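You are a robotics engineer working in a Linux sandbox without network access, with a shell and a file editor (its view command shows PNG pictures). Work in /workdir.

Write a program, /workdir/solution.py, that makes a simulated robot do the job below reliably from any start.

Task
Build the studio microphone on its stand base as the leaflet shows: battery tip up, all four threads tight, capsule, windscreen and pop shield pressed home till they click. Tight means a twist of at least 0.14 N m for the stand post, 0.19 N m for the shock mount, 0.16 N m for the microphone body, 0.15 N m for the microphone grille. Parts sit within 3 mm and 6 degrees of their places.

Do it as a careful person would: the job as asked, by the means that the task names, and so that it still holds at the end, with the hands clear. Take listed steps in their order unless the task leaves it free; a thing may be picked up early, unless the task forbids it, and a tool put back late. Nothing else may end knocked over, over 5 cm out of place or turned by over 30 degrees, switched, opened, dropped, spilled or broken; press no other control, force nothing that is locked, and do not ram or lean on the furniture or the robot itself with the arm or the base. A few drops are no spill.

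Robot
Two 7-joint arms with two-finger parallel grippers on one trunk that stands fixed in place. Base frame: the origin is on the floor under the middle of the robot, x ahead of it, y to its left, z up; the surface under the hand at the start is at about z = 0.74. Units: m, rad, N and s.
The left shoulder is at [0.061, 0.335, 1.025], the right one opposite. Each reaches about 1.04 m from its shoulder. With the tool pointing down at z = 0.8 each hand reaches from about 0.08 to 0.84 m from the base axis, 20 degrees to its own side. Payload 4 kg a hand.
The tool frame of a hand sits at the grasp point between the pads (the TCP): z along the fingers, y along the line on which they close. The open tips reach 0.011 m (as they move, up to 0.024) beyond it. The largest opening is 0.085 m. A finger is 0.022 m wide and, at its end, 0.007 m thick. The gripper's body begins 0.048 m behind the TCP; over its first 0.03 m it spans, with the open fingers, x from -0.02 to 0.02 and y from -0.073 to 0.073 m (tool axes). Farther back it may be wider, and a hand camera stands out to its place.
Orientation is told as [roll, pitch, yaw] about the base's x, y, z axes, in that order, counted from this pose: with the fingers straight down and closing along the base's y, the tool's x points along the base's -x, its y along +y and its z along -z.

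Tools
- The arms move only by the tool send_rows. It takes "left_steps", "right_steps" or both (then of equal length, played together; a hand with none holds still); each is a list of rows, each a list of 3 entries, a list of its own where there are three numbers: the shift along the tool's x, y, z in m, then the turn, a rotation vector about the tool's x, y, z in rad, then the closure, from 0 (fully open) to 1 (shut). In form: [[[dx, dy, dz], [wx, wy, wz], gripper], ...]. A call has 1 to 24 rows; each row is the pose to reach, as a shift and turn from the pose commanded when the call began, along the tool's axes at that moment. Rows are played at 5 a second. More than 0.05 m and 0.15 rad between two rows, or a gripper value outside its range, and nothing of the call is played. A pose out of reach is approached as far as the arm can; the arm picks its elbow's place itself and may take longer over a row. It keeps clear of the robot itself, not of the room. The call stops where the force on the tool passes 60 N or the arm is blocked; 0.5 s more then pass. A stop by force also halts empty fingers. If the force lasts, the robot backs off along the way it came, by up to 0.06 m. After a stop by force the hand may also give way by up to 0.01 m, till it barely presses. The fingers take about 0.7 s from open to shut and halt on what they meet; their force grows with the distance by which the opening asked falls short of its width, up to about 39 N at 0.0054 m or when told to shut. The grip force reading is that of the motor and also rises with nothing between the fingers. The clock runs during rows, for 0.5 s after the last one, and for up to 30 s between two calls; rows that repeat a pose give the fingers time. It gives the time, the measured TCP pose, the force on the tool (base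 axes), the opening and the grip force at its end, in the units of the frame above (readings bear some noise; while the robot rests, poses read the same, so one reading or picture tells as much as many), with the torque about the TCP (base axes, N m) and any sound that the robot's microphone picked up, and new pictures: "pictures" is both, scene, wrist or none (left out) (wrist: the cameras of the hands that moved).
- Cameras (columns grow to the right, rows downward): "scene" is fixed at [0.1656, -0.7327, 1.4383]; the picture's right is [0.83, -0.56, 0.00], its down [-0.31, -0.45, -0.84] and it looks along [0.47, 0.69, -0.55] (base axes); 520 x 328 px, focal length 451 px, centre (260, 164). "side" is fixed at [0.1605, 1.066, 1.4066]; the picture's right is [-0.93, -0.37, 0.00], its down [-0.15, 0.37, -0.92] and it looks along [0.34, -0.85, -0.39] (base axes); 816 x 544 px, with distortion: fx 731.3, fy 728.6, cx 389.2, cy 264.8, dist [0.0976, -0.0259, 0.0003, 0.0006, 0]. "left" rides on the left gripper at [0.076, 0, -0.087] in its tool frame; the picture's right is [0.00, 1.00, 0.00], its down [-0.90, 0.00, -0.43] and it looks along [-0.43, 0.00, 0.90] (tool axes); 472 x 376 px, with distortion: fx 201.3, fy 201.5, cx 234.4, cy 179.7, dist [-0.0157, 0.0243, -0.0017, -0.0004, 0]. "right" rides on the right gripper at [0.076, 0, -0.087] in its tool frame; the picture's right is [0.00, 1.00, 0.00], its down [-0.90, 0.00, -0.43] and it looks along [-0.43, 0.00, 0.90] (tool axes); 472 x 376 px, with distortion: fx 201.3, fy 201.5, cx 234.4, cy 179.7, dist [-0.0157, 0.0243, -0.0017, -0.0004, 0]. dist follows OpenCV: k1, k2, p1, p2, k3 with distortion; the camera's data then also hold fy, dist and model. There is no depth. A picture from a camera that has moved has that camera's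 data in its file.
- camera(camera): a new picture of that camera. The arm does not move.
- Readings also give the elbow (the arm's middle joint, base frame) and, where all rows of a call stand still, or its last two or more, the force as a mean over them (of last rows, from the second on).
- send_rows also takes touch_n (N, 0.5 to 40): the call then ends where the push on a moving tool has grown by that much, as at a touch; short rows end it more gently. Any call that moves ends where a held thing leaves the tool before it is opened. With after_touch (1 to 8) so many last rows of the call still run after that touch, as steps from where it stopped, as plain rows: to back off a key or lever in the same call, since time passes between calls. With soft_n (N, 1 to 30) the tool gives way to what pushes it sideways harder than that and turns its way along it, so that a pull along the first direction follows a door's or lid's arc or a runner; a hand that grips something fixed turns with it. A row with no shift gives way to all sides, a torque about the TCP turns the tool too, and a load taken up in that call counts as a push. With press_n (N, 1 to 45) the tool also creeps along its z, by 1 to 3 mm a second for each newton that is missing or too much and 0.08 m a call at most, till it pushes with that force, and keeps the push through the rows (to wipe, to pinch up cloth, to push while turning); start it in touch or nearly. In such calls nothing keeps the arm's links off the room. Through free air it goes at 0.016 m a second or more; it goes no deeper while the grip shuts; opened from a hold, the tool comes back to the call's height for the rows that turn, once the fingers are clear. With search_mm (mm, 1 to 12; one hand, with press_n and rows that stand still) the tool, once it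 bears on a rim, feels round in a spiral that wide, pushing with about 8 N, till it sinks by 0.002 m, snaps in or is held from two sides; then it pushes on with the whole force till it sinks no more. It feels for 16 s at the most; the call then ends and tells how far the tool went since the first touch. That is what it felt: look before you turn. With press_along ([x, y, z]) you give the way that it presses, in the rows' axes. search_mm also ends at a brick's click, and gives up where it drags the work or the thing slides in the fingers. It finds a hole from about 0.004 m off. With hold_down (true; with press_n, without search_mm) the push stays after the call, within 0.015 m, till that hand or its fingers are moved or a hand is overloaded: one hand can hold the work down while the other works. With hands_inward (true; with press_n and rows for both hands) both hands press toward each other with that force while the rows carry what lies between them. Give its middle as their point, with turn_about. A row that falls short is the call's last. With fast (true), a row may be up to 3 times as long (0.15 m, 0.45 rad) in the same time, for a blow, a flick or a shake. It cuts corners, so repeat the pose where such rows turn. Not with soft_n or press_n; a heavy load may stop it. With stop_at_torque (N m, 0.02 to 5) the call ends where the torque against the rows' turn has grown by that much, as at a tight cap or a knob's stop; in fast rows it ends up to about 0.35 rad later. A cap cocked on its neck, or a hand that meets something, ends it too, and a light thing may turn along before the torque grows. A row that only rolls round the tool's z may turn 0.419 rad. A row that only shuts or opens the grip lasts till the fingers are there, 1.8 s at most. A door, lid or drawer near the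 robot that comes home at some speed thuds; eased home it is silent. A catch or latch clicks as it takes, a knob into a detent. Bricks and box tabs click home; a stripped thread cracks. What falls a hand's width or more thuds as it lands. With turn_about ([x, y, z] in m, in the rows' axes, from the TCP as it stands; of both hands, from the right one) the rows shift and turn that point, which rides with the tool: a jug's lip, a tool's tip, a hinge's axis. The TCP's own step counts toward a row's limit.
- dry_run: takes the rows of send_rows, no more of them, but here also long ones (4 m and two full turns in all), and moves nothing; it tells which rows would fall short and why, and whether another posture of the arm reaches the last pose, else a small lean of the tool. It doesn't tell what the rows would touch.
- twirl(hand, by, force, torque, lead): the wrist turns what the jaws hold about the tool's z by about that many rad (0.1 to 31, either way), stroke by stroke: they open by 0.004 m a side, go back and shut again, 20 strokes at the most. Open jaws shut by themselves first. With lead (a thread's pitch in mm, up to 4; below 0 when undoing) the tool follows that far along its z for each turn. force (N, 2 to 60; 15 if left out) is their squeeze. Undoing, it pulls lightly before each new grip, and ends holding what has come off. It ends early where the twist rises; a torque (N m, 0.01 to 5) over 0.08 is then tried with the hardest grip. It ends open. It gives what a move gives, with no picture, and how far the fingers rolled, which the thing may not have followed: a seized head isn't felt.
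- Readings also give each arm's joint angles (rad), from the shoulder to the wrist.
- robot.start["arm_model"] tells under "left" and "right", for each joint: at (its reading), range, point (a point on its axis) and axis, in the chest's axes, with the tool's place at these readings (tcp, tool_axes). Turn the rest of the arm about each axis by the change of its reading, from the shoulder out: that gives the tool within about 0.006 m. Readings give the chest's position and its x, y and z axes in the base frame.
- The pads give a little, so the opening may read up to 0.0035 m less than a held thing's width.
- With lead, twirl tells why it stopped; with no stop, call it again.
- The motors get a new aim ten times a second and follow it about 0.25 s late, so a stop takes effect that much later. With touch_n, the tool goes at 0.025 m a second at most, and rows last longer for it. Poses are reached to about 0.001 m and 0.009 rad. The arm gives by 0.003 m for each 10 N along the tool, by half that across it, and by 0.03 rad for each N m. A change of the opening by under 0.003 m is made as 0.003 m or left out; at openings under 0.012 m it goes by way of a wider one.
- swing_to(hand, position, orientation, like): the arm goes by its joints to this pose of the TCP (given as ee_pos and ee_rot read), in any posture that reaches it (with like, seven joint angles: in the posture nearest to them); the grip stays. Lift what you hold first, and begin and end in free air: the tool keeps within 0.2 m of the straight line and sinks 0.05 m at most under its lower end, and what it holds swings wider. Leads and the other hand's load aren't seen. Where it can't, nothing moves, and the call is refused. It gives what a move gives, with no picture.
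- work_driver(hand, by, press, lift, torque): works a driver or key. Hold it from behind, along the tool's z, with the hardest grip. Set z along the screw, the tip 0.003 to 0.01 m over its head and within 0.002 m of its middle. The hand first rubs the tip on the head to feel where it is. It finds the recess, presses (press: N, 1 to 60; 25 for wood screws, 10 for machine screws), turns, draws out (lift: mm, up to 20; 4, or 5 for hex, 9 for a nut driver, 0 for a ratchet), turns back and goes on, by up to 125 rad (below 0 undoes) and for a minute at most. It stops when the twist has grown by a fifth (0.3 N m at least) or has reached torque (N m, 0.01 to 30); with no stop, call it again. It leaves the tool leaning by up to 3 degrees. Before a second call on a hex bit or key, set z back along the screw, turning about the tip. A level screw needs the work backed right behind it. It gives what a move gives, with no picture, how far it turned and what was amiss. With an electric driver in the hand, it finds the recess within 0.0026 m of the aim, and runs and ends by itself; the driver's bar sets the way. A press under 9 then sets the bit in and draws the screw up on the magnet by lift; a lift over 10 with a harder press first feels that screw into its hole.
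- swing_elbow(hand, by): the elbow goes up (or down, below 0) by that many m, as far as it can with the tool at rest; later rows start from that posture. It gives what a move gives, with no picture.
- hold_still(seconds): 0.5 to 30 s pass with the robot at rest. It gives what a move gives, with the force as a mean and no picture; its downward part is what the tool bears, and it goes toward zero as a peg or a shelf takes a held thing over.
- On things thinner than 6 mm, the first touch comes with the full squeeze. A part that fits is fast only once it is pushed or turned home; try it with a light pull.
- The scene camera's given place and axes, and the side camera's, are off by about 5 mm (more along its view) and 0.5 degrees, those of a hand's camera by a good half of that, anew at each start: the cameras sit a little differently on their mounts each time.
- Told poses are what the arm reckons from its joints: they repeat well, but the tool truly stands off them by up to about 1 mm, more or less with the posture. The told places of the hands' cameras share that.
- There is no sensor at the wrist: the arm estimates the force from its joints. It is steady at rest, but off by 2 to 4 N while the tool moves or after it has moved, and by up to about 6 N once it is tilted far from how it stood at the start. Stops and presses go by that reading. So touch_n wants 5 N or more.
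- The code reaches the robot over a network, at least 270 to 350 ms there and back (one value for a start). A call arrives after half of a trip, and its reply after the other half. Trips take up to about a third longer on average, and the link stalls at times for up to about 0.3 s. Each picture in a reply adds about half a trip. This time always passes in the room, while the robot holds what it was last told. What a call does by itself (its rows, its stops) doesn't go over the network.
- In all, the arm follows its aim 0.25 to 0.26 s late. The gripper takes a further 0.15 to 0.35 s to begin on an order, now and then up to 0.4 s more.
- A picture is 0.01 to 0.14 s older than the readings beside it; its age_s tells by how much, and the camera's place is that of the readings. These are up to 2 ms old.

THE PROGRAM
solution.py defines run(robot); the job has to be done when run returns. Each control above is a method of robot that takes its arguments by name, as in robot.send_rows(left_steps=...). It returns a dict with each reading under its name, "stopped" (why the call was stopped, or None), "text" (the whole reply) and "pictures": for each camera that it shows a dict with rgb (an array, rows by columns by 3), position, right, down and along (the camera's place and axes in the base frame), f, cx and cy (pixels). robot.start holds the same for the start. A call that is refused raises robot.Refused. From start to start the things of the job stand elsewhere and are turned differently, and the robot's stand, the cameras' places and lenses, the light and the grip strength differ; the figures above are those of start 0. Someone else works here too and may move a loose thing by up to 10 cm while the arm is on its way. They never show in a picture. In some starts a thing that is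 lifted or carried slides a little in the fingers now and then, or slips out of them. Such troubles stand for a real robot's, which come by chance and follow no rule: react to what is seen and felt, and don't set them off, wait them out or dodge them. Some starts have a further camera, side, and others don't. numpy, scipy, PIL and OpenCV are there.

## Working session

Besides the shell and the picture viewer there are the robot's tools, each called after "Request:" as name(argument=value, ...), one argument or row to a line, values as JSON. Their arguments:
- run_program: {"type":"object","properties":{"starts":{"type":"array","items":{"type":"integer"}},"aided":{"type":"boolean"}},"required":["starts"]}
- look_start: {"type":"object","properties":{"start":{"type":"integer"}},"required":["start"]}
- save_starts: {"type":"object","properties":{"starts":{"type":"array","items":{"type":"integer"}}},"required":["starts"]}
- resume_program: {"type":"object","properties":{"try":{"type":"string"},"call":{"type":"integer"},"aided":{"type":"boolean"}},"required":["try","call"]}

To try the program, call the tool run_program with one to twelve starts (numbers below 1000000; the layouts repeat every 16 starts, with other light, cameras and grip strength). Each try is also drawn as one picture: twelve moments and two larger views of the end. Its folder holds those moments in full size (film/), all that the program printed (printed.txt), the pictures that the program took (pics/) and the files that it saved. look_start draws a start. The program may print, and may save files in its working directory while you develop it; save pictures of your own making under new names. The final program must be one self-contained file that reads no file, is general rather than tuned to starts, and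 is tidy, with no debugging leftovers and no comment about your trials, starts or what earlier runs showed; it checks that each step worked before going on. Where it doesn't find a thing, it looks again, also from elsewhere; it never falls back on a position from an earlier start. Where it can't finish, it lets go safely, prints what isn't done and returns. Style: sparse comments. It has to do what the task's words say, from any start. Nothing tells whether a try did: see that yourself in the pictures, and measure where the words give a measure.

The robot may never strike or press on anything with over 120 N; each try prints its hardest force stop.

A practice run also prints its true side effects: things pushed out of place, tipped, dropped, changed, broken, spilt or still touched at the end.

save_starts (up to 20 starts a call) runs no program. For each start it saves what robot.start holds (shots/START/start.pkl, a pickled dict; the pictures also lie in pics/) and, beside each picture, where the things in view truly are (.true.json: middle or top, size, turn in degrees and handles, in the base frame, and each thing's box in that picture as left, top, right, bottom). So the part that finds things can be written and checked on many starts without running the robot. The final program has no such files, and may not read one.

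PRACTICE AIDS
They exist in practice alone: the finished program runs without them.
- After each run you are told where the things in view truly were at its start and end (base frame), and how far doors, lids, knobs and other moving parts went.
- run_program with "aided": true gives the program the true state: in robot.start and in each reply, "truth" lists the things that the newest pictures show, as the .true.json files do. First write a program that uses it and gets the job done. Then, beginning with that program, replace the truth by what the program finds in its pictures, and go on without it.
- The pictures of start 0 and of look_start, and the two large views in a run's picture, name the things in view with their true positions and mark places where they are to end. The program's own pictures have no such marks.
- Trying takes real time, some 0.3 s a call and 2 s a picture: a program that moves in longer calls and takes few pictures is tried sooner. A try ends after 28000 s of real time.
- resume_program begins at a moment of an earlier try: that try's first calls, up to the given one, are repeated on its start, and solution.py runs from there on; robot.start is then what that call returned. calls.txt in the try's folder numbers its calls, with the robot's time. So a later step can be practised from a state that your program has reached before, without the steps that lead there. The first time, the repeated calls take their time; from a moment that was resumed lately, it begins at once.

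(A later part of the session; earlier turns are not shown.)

View /tmp/m.png

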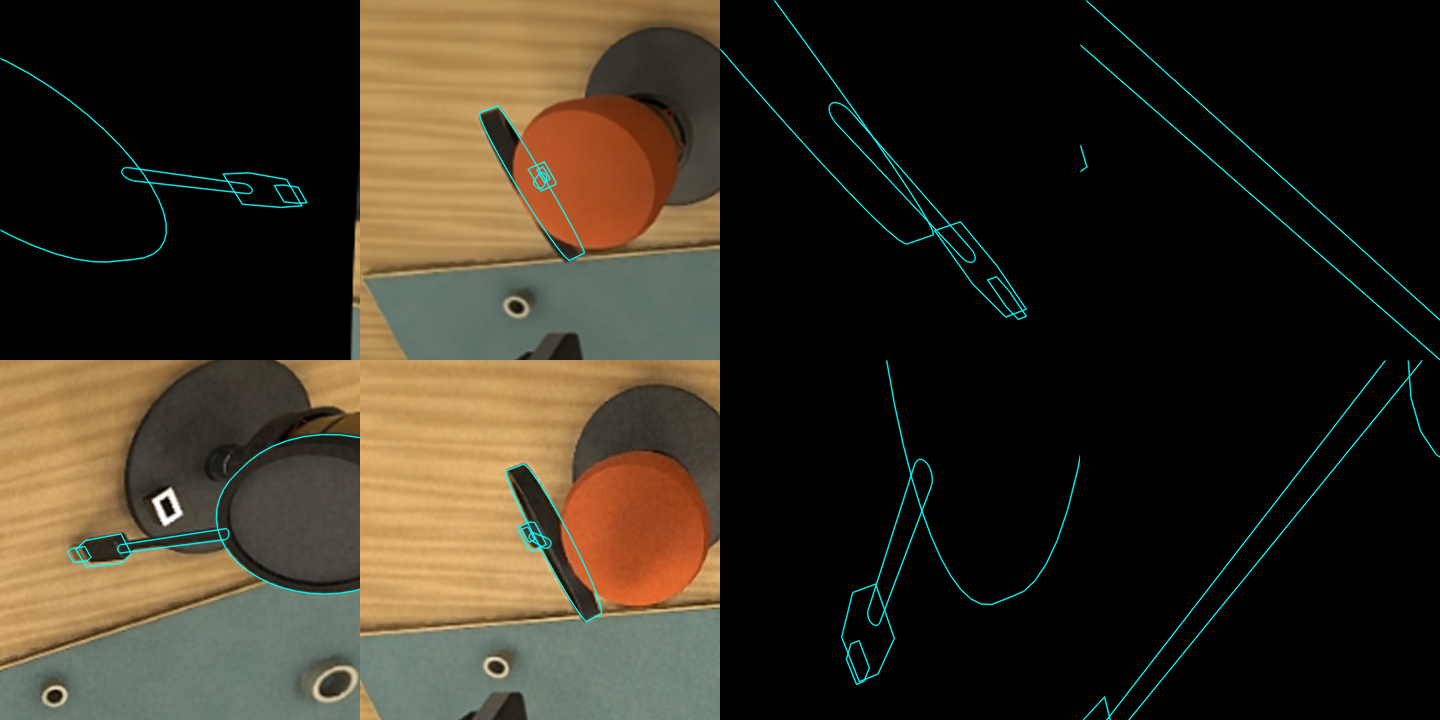

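```bash
cd /workdir; ls; ls dev src; wc -l src/*.py; cat dev/mk.sh; cat dev/extra.py | head -50
```

```text
__pycache__
dev
pics
runs
shots
solution.py
src
start0
surv
dev:
B.pkl
__pycache__
_sol.py
board0.py
dims.py
ed.py
extra.py
fit0.pkl
fit1.pkl
fit10.pkl
fit11.pkl
fit12.pkl
fit13.pkl
fit14.pkl
fit15.pkl
fit2.pkl
fit3.pkl
fit4.pkl
fit5.pkl
fit6.pkl
fit7.pkl
fit8.pkl
fit9.pkl
hook.py
jumps.py
lab0.pkl
lab1.pkl
lab10.pkl
lab11.pkl
lab12.pkl
lab13.pkl
lab14.pkl
lab15.pkl
lab2.pkl
lab3.pkl
lab4.pkl
lab5.pkl
lab6.pkl
lab7.pkl
lab8.pkl
lab9.pkl
label.py
mat0.pkl
mat1.pkl
mat10.pkl
mat11.pkl
mat12.pkl
mat13.pkl
mat14.pkl
mat15.pkl
mat2.pkl
mat3.pkl
mat4.pkl
mat5.pkl
mat6.pkl
mat7.pkl
mat8.pkl
mat9.pkl
mdbg.py
mk.sh
mock.py
mont.py
p1.py
samples.pkl
sl.py
t1.py
t2.py
t3.py
t4.py
t5.py
t6.py
t7.py
t8.py
t9.py
train.py
vlib.py
xlib.py

src:
1_model.py
2_colours.py
3_vision.py
4_scene.py
5_arm.py
6_plan.py
7_job.py
  279 src/1_model.py
   37 src/2_colours.py
  159 src/3_vision.py
  277 src/4_scene.py
  140 src/5_arm.py
  259 src/6_plan.py
  436 src/7_job.py
 1587 total
#!/bin/bash
# mk.sh [clean | state.pkl]
cd /workdir; cat src/[0-9]*.py > solution.py
if [ "$1" != clean ]; then echo -e "\nRESUME='$1'" >> solution.py; cat dev/hook.py >> solution.py; [ -f dev/extra.py ] && cat dev/extra.py >> solution.py; fi
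python3 -m py_compile solution.py && wc -l solution.py

_plug=Job.plug_in; CNT=[0]
def _wander(s,g):
    arm=g.arm; CNT[0]+=1; p0,R0=arm.p,arm.R
    try:
        for i in range(14 if CNT[0]<5 else 0):
            s.present(g,.018); s.travel(arm,p0,R0)
    except Slipped:
        log('SLIP gap',mm(arm.gap),mm(arm.p)); s.look(arm); log(TRUTH.get('pop shield')); raise
    _plug(s,g)
Job.plug_in=_wander
```

```bash
cd /workdir; cat src/7_job.py
```

```text
# ---------------------------------------------------------------- the job

# Two rounds of looks for each hand: x, y toward its own side, pitch, and yaw toward its own side.
SURVEYS = (((0.45, 0.26, 0, 15), (0.47, 0.02, 0, 0), (0.62, 0.08, -12, 0), (0.62, 0.30, -12, 20)),
           ((0.62, 0.45, -5, 40), (0.44, 0.40, 16, 40), (0.44, 0.12, 20, 10), (0.54, 0.12, 0, 90)))
SURVEY_HEIGHT = 1.02
SEARCH_ORDER = ("pop shield", "base", "windscreen", "shock mount", "body", "grille", "capsule",
                "battery", "post")
FLAT = [0.006, 0.006, 0, 0, 0, 0.1]
TIGHT, CLEAR = 0.32, 0.02
SLOT_GUESSES = np.array([(0, 0, 0), (0.004, 0, 0), (-0.004, 0, 0)])
PROBES = sorted(grid(*[np.arange(-3, 4) * 0.0017] * 2, [0]), key=norm)[:29]


class Job:
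    def __init__(self, robot):
        self.robot, self.scene = robot, Scene()
        self.arms = {hand: Arm(robot, hand) for hand in SIDES}

    # ------------------------------------------------------------ moving

    def travel(self, arm, p, R):
        for other in self.arms.values():
            if other is not arm:
                self.park(other)
        self.drive(arm, p, R)

    def drive(self, arm, p, R):
        arm.mend_posture()
        for _ in range(4):
            if not arm.play(*plan_route(self.scene, arm, p, R)) and LOAD_SHIFTED not in arm.stopped:
                raise Trouble(f"the {arm.hand} arm was stopped on its way: {arm.stopped}")
            arm.mend_posture()
            if norm(p - arm.p) < 0.012 and norm(R - arm.R).max() < 0.05:
                return
        raise Trouble(f"the {arm.hand} arm did not get there")

    def park(self, arm):
        p = np.array([0.54, 0.6 * arm.side, 1.1])
        if norm(p - arm.p) > 0.03:
            self.drive(arm, p, turn(UP * 1.3 * arm.side) @ TOOL_DOWN)

    # ------------------------------------------------------------ seeing

    def look(self, arm):
        view = View(self.robot.camera(camera=arm.hand)["pictures"][arm.hand], arm.correction, arm.gap)
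        if self.scene.mat:
            view.classify(self.scene.mat)
        return view

    def look_around(self, poses):
        views = []
        for arm in self.arms.values():
            for x, y, pitch, yaw in poses:
                R = Rotation.from_euler("yz", [pitch, yaw * arm.side], degrees=True).as_matrix()
                with suppress(NoWay):
                    self.travel(arm, np.array([x, y * arm.side, SURVEY_HEIGHT]), R @ TOOL_DOWN)
                    views.append(self.look(arm))
        return views

    def survey(self):
        """Look over the desk for the parts whose places are not known."""
        scene, views = self.scene, []
        for poses, least in zip(SURVEYS, (2.5 * SURE, SURE)):
            lost = [scene.parts[name] for name in SEARCH_ORDER
                    if name in scene.parts and scene.parts[name].p is None]
            if not lost:
                return
            views += self.look_around(poses)
            if not scene.mat:
                scene.find_mat(views)
                for view in views:
                    view.classify(scene.mat)
            for part in lost:
                part.p, part.R = Fit(scene, part, views).find(least)
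            if scene.mat.clutter is None and all(part.p is not None for part in lost):
                scene.map_clutter(views)

    def review(self, views, target):
        """Bring the target and its neighbours up to date; those that have gone are lost. Views
        that the newest one does not bear out are dropped."""
        scene, around = self.scene, target.middle
        if target.name == "pop shield":
            holder = scene.holder
            holder.p, _ = Fit(scene, holder, views).adjust(holder.p, holder.R, [0.004, 0.004, 0, 0, 0, 0])
        pose, newest = Fit(scene, target, views).find(), Fit(scene, target, views[-1:])
        if len(views) > 1 and (pose[0] is None or newest.quality(*pose) < 2 * SURE):
            del views[:-1]
            pose = newest.find()
        target.p, target.R = pose
        for part in scene.things(target):
            if part.grip and part.round and norm(part.middle - around) < 0.2:
                fit = Fit(scene, part, views)
                if fit.in_sight():
                    pose = fit.adjust(part.p, part.R, FLAT, part.middle)
                    if fit.quality(*pose) < SURE:
                        pose = fit.find()
                    part.p, part.R = pose

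    def calibrate(self, arm):
        """Find how the camera sits on its mount from how the base seems to move between views."""
        base, views = self.scene.base, []
        for roll, height, x, y in ((-2.1, 0.2, 0, 0), (-2.1, 0.1, 0, 0.06), (0, 0.1, -0.06, 0),
                                   (0, 0.2, 0, 0), (2.1, 0.2, 0, 0), (2.1, 0.1, 0, -0.06)):
            R = arm.upright(base.p, roll)
            self.travel(arm, base.p + R @ [x, y, -height], R)
            views.append(self.look(arm))
        prior = np.eye(6, 8) / np.array([0.003, 0.003, 0.004, 0.006, 0.006, 0.006])[:, None]
        for _ in range(3):
            rows, misses = [prior], [-prior[:, :6] @ arm.correction]
            for view in views:
                fit = Fit(self.scene, base, [view])
                p, base.R = fit.adjust(base.p, base.R, [0.006, 0.006, 0.006, 0, 0, 0.1])
                if fit.quality(p, base.R) < 2 * SURE or norm(p - base.p) > 0.025:
                    base.p = None
                    raise Trouble("the base is not where it was")
                ray = p + DISC_TOP * UP - view.p
                weight = (np.eye(3) - 0.8 * np.outer(unit(ray), unit(ray))) / 0.0002
                rows.append(weight @ np.c_[-view.R, -np.cross(view.R.T, ray).T, np.eye(3, 2)])
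                misses.append(weight @ (p - base.p))
            change = np.linalg.lstsq(np.concatenate(rows), np.concatenate(misses), rcond=None)[0]
            arm.correction = arm.correction + change[:6]
            base.p = base.p + [*change[6:], 0]
            for view in views:
                view.aim(arm.correction)
        arm.calibrated = True

    def locate_base(self, arm):
        """Place the base by two views from opposite sides, whose errors cancel."""
        base, views = self.scene.base, []
        rolls = [arm.upright(base.p, roll) for roll in (-np.pi / 2, np.pi / 2)]
        for R in sorted(rolls, key=lambda R: norm(R - arm.R).sum()):
            self.travel(arm, base.p + UP * (base.length + 0.06), R)
            views.append(self.look(arm))
        fit = Fit(self.scene, base, views)
        pose = fit.adjust(base.p, base.R, FLAT)
        if fit.quality(*pose) < 2 * SURE or base.moved_by(*pose) > 0.008:
            base.p, base.R = fit.find()
            raise Trouble("the base is not where it was")
        base.p, base.R = pose

    def check_hold(self, arm):
        """Before a part goes in: see that the base has stayed. The grip hardly feels the soft
        windscreen, so that is looked for as well."""
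        part, base, views = arm.load.part, self.scene.base, [self.look(arm)]
        fit = Fit(self.scene, base, views)
        pose = fit.adjust(base.p, base.R, FLAT)
        if fit.quality(*pose) < SURE or base.moved_by(*pose) > 0.006:
            pose = fit.find()
            if pose[0] is not None:
                base.p, base.R = pose
            raise Trouble("the base is not where it was")
        if arm.load.soft:
            fit = Fit(self.scene, part, views)
            if fit.quality(*fit.adjust(part.p, part.R, [0.001, 0.001, 0.004, 0, 0, 0])) < SURE:
                arm.load = part.p = None
                raise Slipped("the windscreen slipped out of the fingers")

    # ------------------------------------------------------------ handling

    def approach(self, part, failed):
        """Bring a hand before the part, with a grasp planned on looks from nearby and from there."""
        views = []
        for _ in range(14):
            self.survey()
            if part.p is None:
                raise Trouble(f"the {part.name} was not found")
            grasp = plan_grasp(self.scene, self.arms, part, failed)
            if grasp is None:
                part.p = None
                raise Trouble(f"the {part.name} is out of the hands' reach")
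            arm = grasp.arm
            there = norm(grasp.before - arm.p) < 0.03 and norm(grasp.R - arm.R).max() < 0.4
            try:
                self.travel(arm, *((grasp.before, grasp.R) if views else plan_side_view(self.scene, grasp)))
            except NoWay:
                failed.append(grasp)
                continue
            if there and len(views) == 2:
                return grasp
            views = views[-1:] + [self.look(arm)]
            self.review(views, part)
            if part.p is None:
                views = []
        raise Trouble(f"the {part.name} could not be made out")

    def close_on(self, grasp):
        arm = grasp.arm
        arm.grip(grasp.width - FOAM_SQUEEZE if grasp.soft else 0)
        if not grasp.holds():
            raise Trouble(f"the fingers did not close on the {grasp.part.name}")

    def reach(self, grasp, p, R):
        """Put the open fingers round the part."""
        arm = grasp.arm
        arm.grip(grasp.opening)
        arm.settle_at(p - STAND_OFF * R[:, 2], R)
        arm.move(p, R, 0.005, touch_n=10)
        if norm(p - arm.p) > 0.004:
            raise Trouble(f"the hand met something near the {grasp.part.name}")

    def pick(self, grasp):
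        arm, part = grasp.arm, grasp.part
        self.reach(grasp, grasp.p, grasp.R)
        self.close_on(grasp)
        if grasp.use == FIT and part.round:
            arm.grip(grasp.width + 0.008)
            arm.move(grasp.p, rolled(grasp.R, np.pi / 2))
            self.close_on(grasp)
            part.p, part.R = np.r_[arm.p[:2], part.p[2]], np.eye(3)
        grasp.fix(arm.p, arm.R)
        arm.load = grasp
        if not arm.move(arm.p + 0.03 * UP, stride=0.01):
            raise Trouble(f"the {part.name} did not come up")

    def let_go(self, arm, opening):
        """Open the fingers and draw them back."""
        arm.load = None
        arm.grip(min(opening, WIDEST))
        arm.move(arm.p - STAND_OFF * arm.R[:, 2])
        arm.grip(WIDEST)

    def set_down(self, grasp):
        arm, part = grasp.arm, grasp.part
        place = plan_place(self.scene, self.arms, grasp)
        if place is None:
            raise Trouble(f"there is no room for the {part.name}")
        p, R = grasp.holding(*place)
        self.travel(arm, p + 0.025 * UP, R)
        arm.move(p - 0.009 * UP, R, 0.003, touch_n=14 if part is self.scene.base else 5)
        part.p, part.R = place
        self.let_go(arm, grasp.width + 0.02)

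    def put_anywhere(self, arm):
        """Lower the load straight down till it bears, and let go."""
        part = arm.load.part
        arm.move(arm.p - (arm.p[2] - DESK) * UP, stride=0.005, touch_n=6)
        arm.load = part.p = None

    def empty_hands(self):
        """After a step that went wrong: set down what is held, and draw the hands back."""
        for arm in self.arms.values():
            if arm.load:
                self.attempt(self.set_down, arm.load)
            if arm.load:
                self.attempt(self.put_anywhere, arm)
            if arm.closure > 0:
                self.attempt(self.let_go, arm, arm.gap + 0.012)

    def fetch(self, part):
        """Take the part in the grasp that fits it, standing it up first if need be; the base is
        only set down in its working place."""
        failed = []
        for _ in range(10):
            grasp = self.approach(part, failed)
            try:
                self.pick(grasp)
                if grasp.use == FIT:
                    return grasp
                self.set_down(grasp)
                failed.clear()
                if part is self.scene.base:
                    return grasp
            except Trouble as trouble:
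                print(trouble)
                failed.append(grasp)
                self.empty_hands()
        raise Trouble(f"the {part.name} could not be taken")

    # ------------------------------------------------------------ fitting

    def probe(self, arm, p, R, over, inside):
        """Lower the load till the tool is about at p, trying nearby if it lands on a rim. A load
        that has slid in the fingers stops early even in its hole, so depths are also compared."""
        self.travel(arm, p + UP * (over + CLEAR), R)
        offsets, heights = list(PROBES), []
        while offsets and len(heights) < 2 * len(PROBES):
            offset = offsets.pop(0)
            arm.settle_at(np.r_[p[:2], arm.p[2]] + offset, R)
            arm.move(p + offset - 0.004 * UP, R, 0.002, touch_n=5)
            height = arm.p[2] - p[2]
            if height < inside or (heights and height < heights[-1][0] - 0.003):
                return
            if heights and height > heights[-1][0] + 0.003:
                offsets.insert(0, heights[-1][1])
            heights.append((height, offset))
            arm.move(arm.p + 0.008 * UP, R)
        raise Trouble(f"the {arm.load.part.name} did not go in")

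    def feel_in(self, arm, p, R, over):
        """Lower the pop shield till the tool is about at p, and let the tool feel for the slot
        if the tang lands on its rim. False if it does not sink near there."""
        self.travel(arm, p + UP * (over + CLEAR), R)
        arm.settle_at(p + UP * (over + CLEAR), R)
        arm.move(p - 0.004 * UP, R, 0.002, touch_n=5)
        landed = arm.p[2]
        if landed - p[2] > SEATS["pop shield"].inside:
            arm.press(9, 0.4, search_mm=6)
        return norm(arm.p[:2] - p[:2]) < 0.0075 and arm.p[2] < max(p[2] + over - 0.005, landed - 0.01)

    def present(self, grasp, over):
        """Bring the part near its seat; returns the tool's pose that will seat it."""
        arm, part = grasp.arm, grasp.part
        p, R = grasp.holding(*self.scene.seat(part))
        if part.round:
            Rs = rolled(grasp.R, np.linspace(-np.pi, np.pi, 13))
            strain = arm.solve(np.tile(p, (13, 1)), Rs)[1]
            R = frame(-UP, Rs[np.argmin(strain + 0.1 * norm(Rs - grasp.R).max(axis=1))][:, 0])
        self.travel(arm, p + UP * (over + CLEAR) + 0.05 * self.scene.base.R[:, 0], R)
        self.check_hold(arm)
        arm.heard = ""
        return p, R

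    def screw(self, arm, part):
        """Turn the part till it is tight; False if it never gets so."""
        for _ in range(3):
            arm.read(self.robot.twirl(hand=arm.hand, by=4 * np.pi, force=15, torque=TIGHT,
                                      lead=SEATS[part.name].pitch))
            if arm.stopped:
                break
        return "twist" in arm.stopped

    def push_home(self, arm, part):
        """Feel for the part's top with the fingertips, and press on it if it has yet to click.
        Returns how far the top then is above its place."""
        seat, R = SEATS[part.name], frame(-UP, arm.R[:, 0])
        top = self.scene.base.p + UP * (seat.bottom + part.length + tip_reach(seat.feeler))
        arm.grip(seat.feeler)
        arm.move(np.r_[top[:2], arm.p[2]], R)
        for share in (0.7, 1, 0):
            arm.move(top - 0.007 * UP, R, 0.004, touch_n=6)
            excess = arm.p[2] - top[2]
            if not share * seat.push or "snap" in arm.heard or not -0.005 < excess < 0.012:
                break
            arm.press(share * seat.push, 2)
            arm.move(arm.p + 0.01 * UP, R)
        arm.move(top + 0.04 * UP, R)
        arm.grip(WIDEST)
        return excess

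    def take_off(self, grasp):
        """Lift a part that sits badly off its seat again."""
        arm, part, pitch = grasp.arm, grasp.part, SEATS[grasp.part.name].pitch
        if pitch:
            arm.read(self.robot.twirl(hand=arm.hand, by=-8 * np.pi, force=30, lead=-pitch))
        self.close_on(grasp)
        if arm.move(arm.p + 0.06 * UP, stride=0.004, touch_n=9):
            arm.load = grasp
            grasp.follow()

    def fit(self, grasp):
        """Put a round part on the microphone, and screw or press it home."""
        arm, part, scene, seat = grasp.arm, grasp.part, self.scene, SEATS[grasp.part.name]
        over, grasp.opening = scene.base.length - seat.bottom, grasp.width + 0.016
        p, R = self.present(grasp, over)
        try:
            self.probe(arm, p, R, over, seat.inside)
        except Slipped as slip:
            print(slip)
        held, arm.load = bool(arm.load), None
        part.p, part.R = scene.seat(part)
        for _ in range(3):
            tight = held and seat.pitch and self.screw(arm, part)
            self.let_go(arm, grasp.width + 0.008)
            excess = self.push_home(arm, part)
            if excess < -0.005:
                part.p = None
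                raise Trouble(f"the {part.name} did not stay on")
            if excess < 0.002 and (tight or not seat.pitch) and ("snap" in arm.heard or not seat.push):
                return
            print(f"the {part.name} is not home yet")
            self.reach(grasp, p + excess * UP, R)
            self.close_on(grasp)
            held = True
        self.take_off(grasp)
        raise Trouble(f"the {part.name} would not go home")

    def plug_in(self, grasp):
        """Put the pop shield's tang in its socket, and press till it clicks."""
        arm, part, seat = grasp.arm, grasp.part, SEATS[grasp.part.name]
        over = seat.joint - seat.bottom
        p, R = self.present(grasp, over)
        with suppress(Slipped):
            for offset in SLOT_GUESSES @ self.scene.base.R.T:
                if self.feel_in(arm, p + offset, R, over):
                    arm.press(seat.push, 2)
                if "snap" in arm.heard:
                    break
                arm.move(np.r_[arm.p[:2], p[2] + over + CLEAR], R, 0.004, touch_n=12)
        if "snap" not in arm.heard:
            raise Trouble("the pop shield did not click home")
        part.p, part.R = self.scene.seat(part)
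        self.let_go(arm, grasp.width + 0.012)

    def advance(self):
        """Do the next step."""
        scene, base = self.scene, self.scene.base
        self.survey()
        if base not in scene.fitted or base.p is None or not scene.stands(base):
            self.fetch(base)
            scene.fitted += [base] * (base not in scene.fitted)
        for arm in self.arms.values():
            if not arm.calibrated:
                self.calibrate(arm)
        self.locate_base(self.arms[FITTER])
        part = scene.parts[self.remaining()[0]]
        (self.fit if part.round else self.plug_in)(self.fetch(part))
        scene.join(part)

    def remaining(self):
        done = [part.name for part in self.scene.fitted]
        return [name for name in SEATS if name not in done]

    def attempt(self, action, *arguments):
        try:
            action(*arguments)
        except (Trouble, self.robot.Refused) as trouble:
            print(trouble)
            return False
        return True


def run(robot):
    job, setbacks = Job(robot), 0
    while job.remaining() and setbacks < 6:
        if job.attempt(job.advance):
            setbacks = 0
        else:
            setbacks += 1
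            job.empty_hands()
    for arm in job.arms.values():
        job.attempt(job.park, arm)
    if job.remaining():
        print("Not fitted:", ", ".join(job.remaining()))
```

```bash
cd /workdir; cat src/1_model.py; cat src/5_arm.py
```

```text
"""Build the studio microphone on its stand base.

The wrist cameras find the parts by fitting solid models to the colours they see. The base is
set flat on the free strip of desk; each part is stood up, taken from above, and screwed or
pressed onto it. Lengths are in metres, except in the tables of shapes, which are in mm.
"""
from contextlib import suppress
from dataclasses import dataclass

import cv2
import numpy as np
from scipy.spatial.transform import Rotation

DESK, MAT, TRUNK = 0.740, 0.752, 0.15
UP = np.array([0.0, 0.0, 1.0])
TOOL_DOWN = np.diag([-1.0, 1.0, -1.0])
SIDES = {"left": 1, "right": -1}
ROUND = np.arange(0, 360, 15)


class Trouble(Exception):
    """A step did not work."""


class Slipped(Trouble):
    """A part has left the fingers."""


class NoWay(Trouble):
    """No route leads to a pose."""


# ---------------------------------------------------------------- geometry

def norm(v):
    return np.linalg.norm(v, axis=-1)


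def unit(v):
    return v / np.maximum(norm(v), 1e-9)[..., None]


def turn(vector):
    return Rotation.from_rotvec(vector).as_matrix()


def angle_between(a, b):
    return np.arccos(np.clip(np.sum(a * b, axis=-1), -1, 1))


def swing(a, b):
    """The shortest turn from direction a to direction b, as a rotation vector."""
    return unit(np.cross(a, b)) * angle_between(a, b)


def rolled(R, angle):
    return R @ turn(UP * np.asarray(angle)[..., None])


def heading(angle):
    return np.stack([np.cos(angle), np.sin(angle), np.zeros_like(angle)], axis=-1)


def frame(z, x):
    """Axes with the given z, and x as near to the given one as can be."""
    z, x = np.broadcast_arrays(unit(z), x)
    y = unit(np.cross(z, x))
    return np.stack([np.cross(y, z), y, z], axis=-1)


def placed(points, p, R):
    return points @ np.swapaxes(R, -1, -2) + p[..., None, :]


def placed_spheres(spheres, p, R):
    centres = placed(spheres[..., :3], p, R)
    return np.concatenate([centres, np.broadcast_to(spheres[..., 3:], (*centres.shape[:-1], 1))], -1)


def grid(*axes):
    return np.stack(np.meshgrid(*axes, indexing="ij"), axis=-1).reshape(-1, len(axes))


def climb(score, steps, halvings):
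    """Pattern search from zero; score takes a batch of parameter vectors."""
    best = np.zeros(len(steps))
    top = score(best[None])[0]
    moves = np.concatenate([np.diag(steps), -np.diag(steps)])
    for _ in range(halvings + 1):
        for _ in range(12):
            gains = score(best + moves) - top
            if gains.max() <= 0:
                break
            joint = best + moves.T @ np.maximum(gains, 0) / gains.max()
            joint_gain = score(joint[None])[0] - top
            best = joint if joint_gain > gains.max() else best + moves[gains.argmax()]
            top += max(joint_gain, gains.max())
        moves = moves / 2
    return best, top


# ---------------------------------------------------------------- shapes

(UNKNOWN, WOOD, TEAL, PAPER, GREY, BLACK, CORD, STEEL, BRASS, GOLD, WHITE, GREEN, MESH,
 FOAM, MIRROR) = range(15)
METALS = [STEEL, BRASS, GOLD]


class Piece:
    """A convex solid of one material: an upright cylinder, or a box if it has half sizes."""

    def __init__(self, material, low, high, size, top=None, at=(0, 0), across=False):
        self.material, self.round = material, np.isscalar(size)
        self.span, self.size, self.top = np.array([low, high]), size, top
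        self.centre = np.array([*at, (low + high) / 2]) / 1000
        self.axes = np.eye(3)[:, [1, 2, 0]] if across else np.eye(3)
        self.half = np.array([*np.broadcast_to(size, 2), (high - low) / 2]) / 1000
        if self.round:
            outline = heading(np.linspace(0, 2 * np.pi, 40 if size > 30 else 20, endpoint=False))
        else:
            outline = grid([-1, 1], [-1, 1], [0])
        taper = 1 if top is None else top / size
        self.ends = (outline - UP) * self.half, (outline * taper + UP) * self.half

    def cut(self, lift, floor, ceiling):
        """What lies between two heights of the cylinder once it is lifted, or None."""
        span = self.span + 1000 * lift
        if span[1] > 1000 * floor + 0.5 and span[0] < 1000 * ceiling + 0.5:
            return Piece(self.material, *np.clip(span, 1000 * floor, 1000 * ceiling), self.size, self.top)
        return None

    def points(self, spacing=1.0):
        share = np.linspace(0, 1, 2 + int(2 * self.half[2] / spacing))[:, None, None]
        points = (self.ends[0] * (1 - share) + self.ends[1] * share).reshape(-1, 3)
        return placed(points, self.centre, self.axes)

    def distance(self, points):
        q = np.abs((points - self.centre) @ self.axes)
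        if self.round:
            q[..., 0], q[..., 1] = np.hypot(q[..., 0], q[..., 1]), -1
        q -= self.half
        return norm(np.maximum(q, 0)) + np.minimum(q.max(axis=-1), 0)


class Thing:
    """Pieces stacked along z from the thing's bottom; p and R place it, p is None if lost."""

    def __init__(self, name, pieces):
        self.name, self.p, self.R = name, None, np.eye(3)
        self.grip = GRIPS.get(name)
        self.shape(pieces)

    def shape(self, pieces):
        self.pieces = pieces
        corners = [piece.points() for piece in pieces]
        self.corners = np.concatenate(corners)
        self.cuts = np.cumsum([0] + [len(c) for c in corners])
        self.levels = np.array([piece.centre[2] for piece in pieces])
        self.solids = [piece for piece in pieces if piece.half[2] > 0]
        self.cue = max(self.solids, key=lambda piece: piece.half[0] * piece.half[1:].max())
        self.skin = np.concatenate([piece.points(0.008) for piece in self.solids])
        self.length = self.corners[:, 2].max()
        self.radius = norm(self.corners[:, :2]).max()
        self.round = all(piece.round for piece in pieces)

    @property
    def axis(self):
        return self.R[:, 2]

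    @property
    def middle(self):
        return self.p + self.axis * self.length / 2

    def moved_by(self, p, R):
        """How far its ends would be from where they are."""
        return max(norm(p - self.p), norm(p - self.p + (R[:, 2] - self.axis) * self.length))

    def distance(self, points):
        """Signed distance of points; beyond a few centimetres only a lower bound."""
        result = norm(points - self.middle) - np.hypot(self.radius, self.length / 2)
        near = result < 0.08
        local = (points[near] - self.p) @ self.R
        result[near] = np.min([piece.distance(local) for piece in self.solids], axis=0)
        return result


SOCKET_REACH, DISC_TOP = 0.054, 0.012
SHAPES = {
    "base": [Piece(GREY, 0, 12, 69.5), Piece(GREY, 12, 26, 13), Piece(STEEL, 26, 36, 4.7),
             Piece(BLACK, 12, 34, (8, 11), at=(54, 0)), Piece(STEEL, 34, 34, (8, 11), at=(54, 0)),
             Piece(BLACK, 34.1, 34.1, (2.5, 5.5), at=(54, 0))],
    "post": [Piece(BLACK, 0, 0, 5), Piece(STEEL, 0, 42, 11), Piece(STEEL, 42, 52, 4.7)],
    "shock mount": [Piece(BLACK, 0, 11, 20), Piece(BLACK, 11, 34, 27.3), Piece(CORD, 34, 34, 25),
                    Piece(BLACK, 34.1, 34.1, 17)],
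    "body": [Piece(STEEL, 0, 19, 13.5), Piece(BRASS, 19, 40, 22), Piece(BLACK, 40, 43, 22),
             Piece(BRASS, 43, 68, 22), Piece(GOLD, 68, 78, 18), Piece(BLACK, 78, 78, 7.5)],
    "battery": [Piece(GREEN, 0, 36, 7), Piece(WHITE, 36, 50, 7)],
    "capsule": [Piece(BLACK, 0, 0, 6), Piece(WHITE, 0, 22, 13.2), Piece(GOLD, 22, 34, 12)],
    "grille": [Piece(BLACK, 0, 0, 18.5), Piece(STEEL, 0, 11, 20.7), Piece(MESH, 11, 48, 21.4),
               Piece(MESH, 48, 56, 21.4, top=12)],
    "windscreen": [Piece(BLACK, 0, 0, 18), Piece(FOAM, 0, 45, 28.5), Piece(FOAM, 45, 55, 28.5, top=23)],
    "pop shield": [Piece(STEEL, 0, 18, (2.5, 5.5)), Piece(BLACK, 18, 58, (6, 9)),
                   Piece(BLACK, 58, 138, 3), Piece(BLACK, 174, 182, 40, across=True)],
}

# In mm: the width at the grip, where the fingertips are in a grip from above, and the heights
# at which a slanted grip may cross the axis.
GRIPS = {
    "base": (26, 15, ()),
    "post": (22, 20, (22, 29)),
    "shock mount": (54, 13, (22,)),
    "body": (44, 42, (42, 33, 52)),
    "battery": (14, 38, (26, 18, 34)),
    "capsule": (26.5, 6, (15,)),
    "grille": (43, 18, (26, 34)),
    "windscreen": (57, 18, (26, 34)),
    "pop shield": (18, None, (38, 44)),
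}
NECK_WIDTH, NECK_LEVELS, FOAM_SQUEEZE = 6, (122, 98, 74), 0.008


@dataclass
class Seat:
    bottom: float       # of the seated part, over the bottom of the base
    joint: float        # the height from which the part shows
    inside: float       # this near its seat, the part has passed every rim
    pitch: float = 0.0  # of its thread, in mm
    push: float = 0.0   # a force that makes it click home
    feeler: float = 0.0  # the opening at which the fingertips land on its top


SEATS = {
    "post": Seat(0.026, 0.026, 0.0075, pitch=1.7),
    "shock mount": Seat(0.068, 0.068, 0.0075, pitch=1.7, feeler=0.048),
    "body": Seat(0.085, 0.102, 0.014, pitch=1.5),
    "battery": Seat(0.127, 0.163, 0.03),
    "capsule": Seat(0.163, 0.163, 0.011, push=36),
    "grille": Seat(0.155, 0.155, 0.005, pitch=1.2),
    "windscreen": Seat(0.1665, 0.1665, 0.06, push=20),
    "pop shield": Seat(0.016, 0.034, 0.005, push=30),
}

# The mat's own axes: x from its front edge toward the leaflet, y to the left, z from its top.
MAT_HALF_WIDTH, DESK_EDGE = 0.275, -0.23
LEAFLET_FOOT, LEAFLET_HALF_WIDTH, LEAFLET_LEAN = 0.25, 0.215, np.radians(32)
LEAFLET_TOP, OTHER_LEAFLETS, WALL = 0.28, 0.36, 0.47
BESIDE_MAT, CLUTTER_TOP = 0.33, 0.01
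CELL = 0.005
DESK_CELLS = np.arange(DESK_EDGE, 0.36, CELL), np.arange(-0.65, 0.65, CELL)
FIXTURES = {
    "small ring": ((0.035, -0.126, 0), [Piece(WHITE, 0, 16, 12), Piece(BLACK, 16, 16, 7)]),
    "large ring": ((0.115, 0.129, 0), [Piece(WHITE, 0, 16, 20.5), Piece(TEAL, 16, 16, 14)]),
    "holder": ((0.124, 0.228, 0), [Piece(WHITE, 0, 17, (10, 15))]),
}

WIDEST = 0.085
CAMERA_PLACE, CAMERA_ALONG = np.array([0.076, 0.0, -0.087]), unit(np.array([-0.43, 0.0, 0.903]))

# Rows of x, y, z in the tool's axes and a radius; a finger's are from the inner edge of its tip.
FINGER = np.array([(x * side, y, z, 0) for side in (-1, 0, 1) for x, y, z in (
    (11, 0, 0), (11, 7, 0), (11, 0, -18), (11, 8, -14), (11, 0, -36), (12, 15, -24),
    (14, 20, -38), (14, 31, -50), (14, 31, -64), (20, 10, -56))]) / 1000
PALM = np.array([(0, y, -68, 21) for y in (-45, -22, 0, 22, 45)]
                + [(0, 0, z, 42) for z in (-100, -125)]
                + [(0, 0, z, 52) for z in (-160, -200, -240, -280, -320)]
                + [(82, 0, -97, 23), (56, 0, -114, 12), (-41, 0, -94, 21), (-41, 0, -112, 21)]
                + [(62, y, -155, 24) for y in (-28, 0, 28)]) / 1000


def tip_reach(gap):
    return np.sqrt(0.0575 ** 2 - (gap / 2 - 0.0057) ** 2) - 0.033


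def hand_spheres(gap):
    """The hand as spheres in its tool axes, for one opening or an array of them."""
    gap = np.asarray(gap, float)[..., None, None]
    finger = FINGER + gap / 2 * [0, 1, 0, 0] + tip_reach(gap) * [0, 0, 1, 0]
    palm = np.broadcast_to(PALM, (*finger.shape[:-2], *PALM.shape))
    return np.concatenate([finger, finger * [1, -1, 1, 1], palm], axis=-2)


# ---------------------------------------------------------------- arms

LOAD_SHIFTED = "left the tool"


def path(corners, R0, R1, stride, turned=(0, 1), winding=0):
    """Rows of poses along the corners, with a rest at each; turned is the share of the way from
    R0 to R1 at each corner. The tool's z swings the short way, and the tool rolls about it."""
    tilt = swing(R0[:, 2], R1[:, 2])
    rest = (turn(tilt) @ R0).T @ R1
    roll = np.arctan2(rest[1, 0], rest[0, 0]) + 2 * np.pi * winding
    keys, rows = np.c_[corners, turned], []
    for start, end in zip(keys, keys[1:]):
        angle = (end[3] - start[3]) * np.hypot(norm(tilt), roll)
        count = int(np.ceil(max(norm(end[:3] - start[:3]) / stride, angle / 0.1)))
        rows += [*np.linspace(start, end, count + 1)[1:], end]
    rows = np.array(rows)
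    return rows[:, :3], rolled(turn(rows[:, 3:] * tilt) @ R0, rows[:, 3] * roll)


class Arm:
    def __init__(self, robot, hand):
        self.robot, self.hand, self.side = robot, hand, SIDES[hand]
        model, chest = robot.start["arm_model"][hand], np.array(robot.start["chest position"])
        self.zero, self.limits = np.array(model["at"]), np.array(model["range"]).T
        self.pivots, self.axes = np.array(model["point"]) + chest, unit(np.array(model["axis"]))
        self.tcp = np.array(model["tcp"]) + chest
        self.tool = Rotation.from_matrix(np.array(model["tool_axes"]).T).as_matrix()
        self.correction, self.calibrated = np.zeros(6), False
        self.closure, self.heard = 0.0, ""
        self.load = None
        self.read(robot.start)

    def read(self, reply):
        self.p = np.array(reply[f"{self.hand}_ee_pos"])
        self.R = Rotation.from_euler("xyz", reply[f"{self.hand}_ee_rot"]).as_matrix() @ TOOL_DOWN
        self.q = np.array(reply[f"{self.hand}_joint angles"])
        self.gap = reply[f"{self.hand}_finger_gap"]
        self.force = np.array(reply[f"{self.hand}_ft_force"])
        self.torque = np.array(reply[f"{self.hand}_ft_torque"])
        self.stopped = reply.get("stopped") or ""
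        self.heard += " ".join(line for line in reply["text"].splitlines() if line.startswith("heard"))
        if self.load:
            self.load.follow()
        return reply

    def kinematics(self, q):
        """Tool poses, Jacobians and the joints' places for a batch of joint angles."""
        R, shift = np.tile(np.eye(3), (len(q), 1, 1)), np.zeros((len(q), 3))
        pivots, axes = np.empty((2, len(q), 7, 3))
        for i in range(7):
            pivots[:, i], axes[:, i] = R @ self.pivots[i] + shift, R @ self.axes[i]
            R = R @ turn(np.outer(q[:, i] - self.zero[i], self.axes[i]))
            shift = pivots[:, i] - R @ self.pivots[i]
        p = R @ self.tcp + shift
        jacobian = np.concatenate([np.cross(axes, p[:, None] - pivots), 0.3 * axes], axis=2)
        return p, R @ self.tool, jacobian.transpose(0, 2, 1), pivots

    def solve(self, p, R, near=None, rounds=25):
        """Joint angles for a batch of poses, and their strain: 0 easy, over 1 out of reach."""
        if near is None:
            way = p - 0.3 * R[:, :, 2] - self.pivots[1]
            q = np.tile([0, 0.5, 0, 1.5, 0, 1.1, 0], (len(p), 1))
            q[:, 0] = self.axes[0, 2] * np.arctan2(way[:, 1], way[:, 0])
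            rest = self.kinematics(q)[1].transpose(0, 2, 1) @ R
            q[:, 6] = np.arctan2(rest[:, 1, 0], rest[:, 0, 0]) * (self.axes[6] @ self.tool[:, 2])
        else:
            q = np.broadcast_to(near, (len(p), 7)).copy()
        low, high = self.limits - [[0] * 6 + [9], [0] * 6 + [-9]]
        for _ in range(rounds):
            at, axes, jacobian, _ = self.kinematics(q)
            error = np.c_[p - at, 0.3 * Rotation.from_matrix(R @ axes.transpose(0, 2, 1)).as_rotvec()]
            transposed = jacobian.transpose(0, 2, 1)
            inverse = transposed @ np.linalg.inv(jacobian @ transposed + 2e-4 * np.eye(6))
            wish = (0.3 * (np.clip(q, low + 0.5, high - 0.5) - q) - q * [0, 0, 0.1, 0, 0, 0, 0])
            step = wish + (inverse @ (error[..., None] - jacobian @ wish[..., None]))[..., 0]
            q = np.clip(q + step / np.maximum(1, np.abs(step).max(axis=1) / 0.4)[:, None], low, high)
        if near is None:
            q[:, 6] = (q[:, 6] + np.pi) % (2 * np.pi) - np.pi
        room = np.c_[q - self.limits[0], self.limits[1] - q, 1.6 - q[:, 0], q[:, 3] - 0.25, q[:, 5] - 0.05]
        strain = np.maximum(0, 1 - room / 0.45) ** 2 * 1.7
        return q, strain.max(axis=1) + np.maximum(0, norm(error) - 0.002) / 0.003

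    def upright(self, p, roll):
        """The tool's axes when it points down at p, rolled from the middle of the wrist's range."""
        return rolled(frame(-UP, p - self.pivots[1]), roll)

    def forearm(self, q):
        """Spheres along the lower forearm, for a batch of joint angles."""
        pivots = self.kinematics(q)[3]
        centres = pivots[:, 5:6] + (pivots[:, 3:4] - pivots[:, 5:6]) * np.linspace(0, 0.45, 4)[:, None]
        return np.pad(centres, ((0, 0), (0, 0), (0, 1)), constant_values=0.06)

    def play(self, ps, Rs, **options):
        """Send the tool through these poses; False if a call was stopped."""
        for first in range(0, len(ps), 24):
            shifts = (ps[first:first + 24] - self.p) @ self.R
            turns = Rotation.from_matrix(self.R.T @ Rs[first:first + 24]).as_rotvec()
            rows = [[s, t, self.closure] for s, t in zip(shifts.tolist(), turns.tolist())]
            self.read(self.robot.send_rows(**{f"{self.hand}_steps": rows}, **options))
            if self.stopped:
                return False
        return True

    def move(self, p, R=None, stride=0.02, **options):
        """Go straight to a pose, also if the load shifts; False if something else stops the tool."""
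        R = self.R if R is None else R
        while not self.play(*path([self.p, p], self.R, R, stride), **options):
            if LOAD_SHIFTED not in self.stopped:
                return False
        return True

    def mend_posture(self):
        """The arm lets its elbow sink, or begins with its shoulder turned round; the plans count
        on the elbow being up."""
        q = self.solve(self.p[None], self.R[None])[0][0]
        if self.p[2] > 1.0 and not self.load and abs(q[0] - self.q[0]) > 1.0:
            angles = Rotation.from_matrix(self.R @ TOOL_DOWN).as_euler("xyz")
            with suppress(self.robot.Refused):
                self.read(self.robot.swing_to(hand=self.hand, position=self.p.tolist(),
                                              orientation=angles.tolist(), like=q.tolist()))
        wanted, now = self.kinematics(np.array([q, self.q]))[3][:, 3, 2]
        if wanted - now > 0.015:
            self.read(self.robot.swing_elbow(hand=self.hand, by=float(wanted - now)))

    def settle_at(self, p, R):
        for _ in range(3):
            if norm(p - self.p) > 0.0004 or norm(R - self.R).max() > 0.004:
                self.move(p, R)

    def grip(self, gap):
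        self.closure = float(np.clip(1 - gap / WIDEST, 0, 1))
        self.play(self.p[None], self.R[None])

    def press(self, force, seconds, **options):
        rows = int(5 * seconds)
        self.play(np.tile(self.p, (rows, 1)), np.tile(self.R, (rows, 1, 1)), press_n=force,
                  press_along=(-UP @ self.R).tolist(), **options)
```

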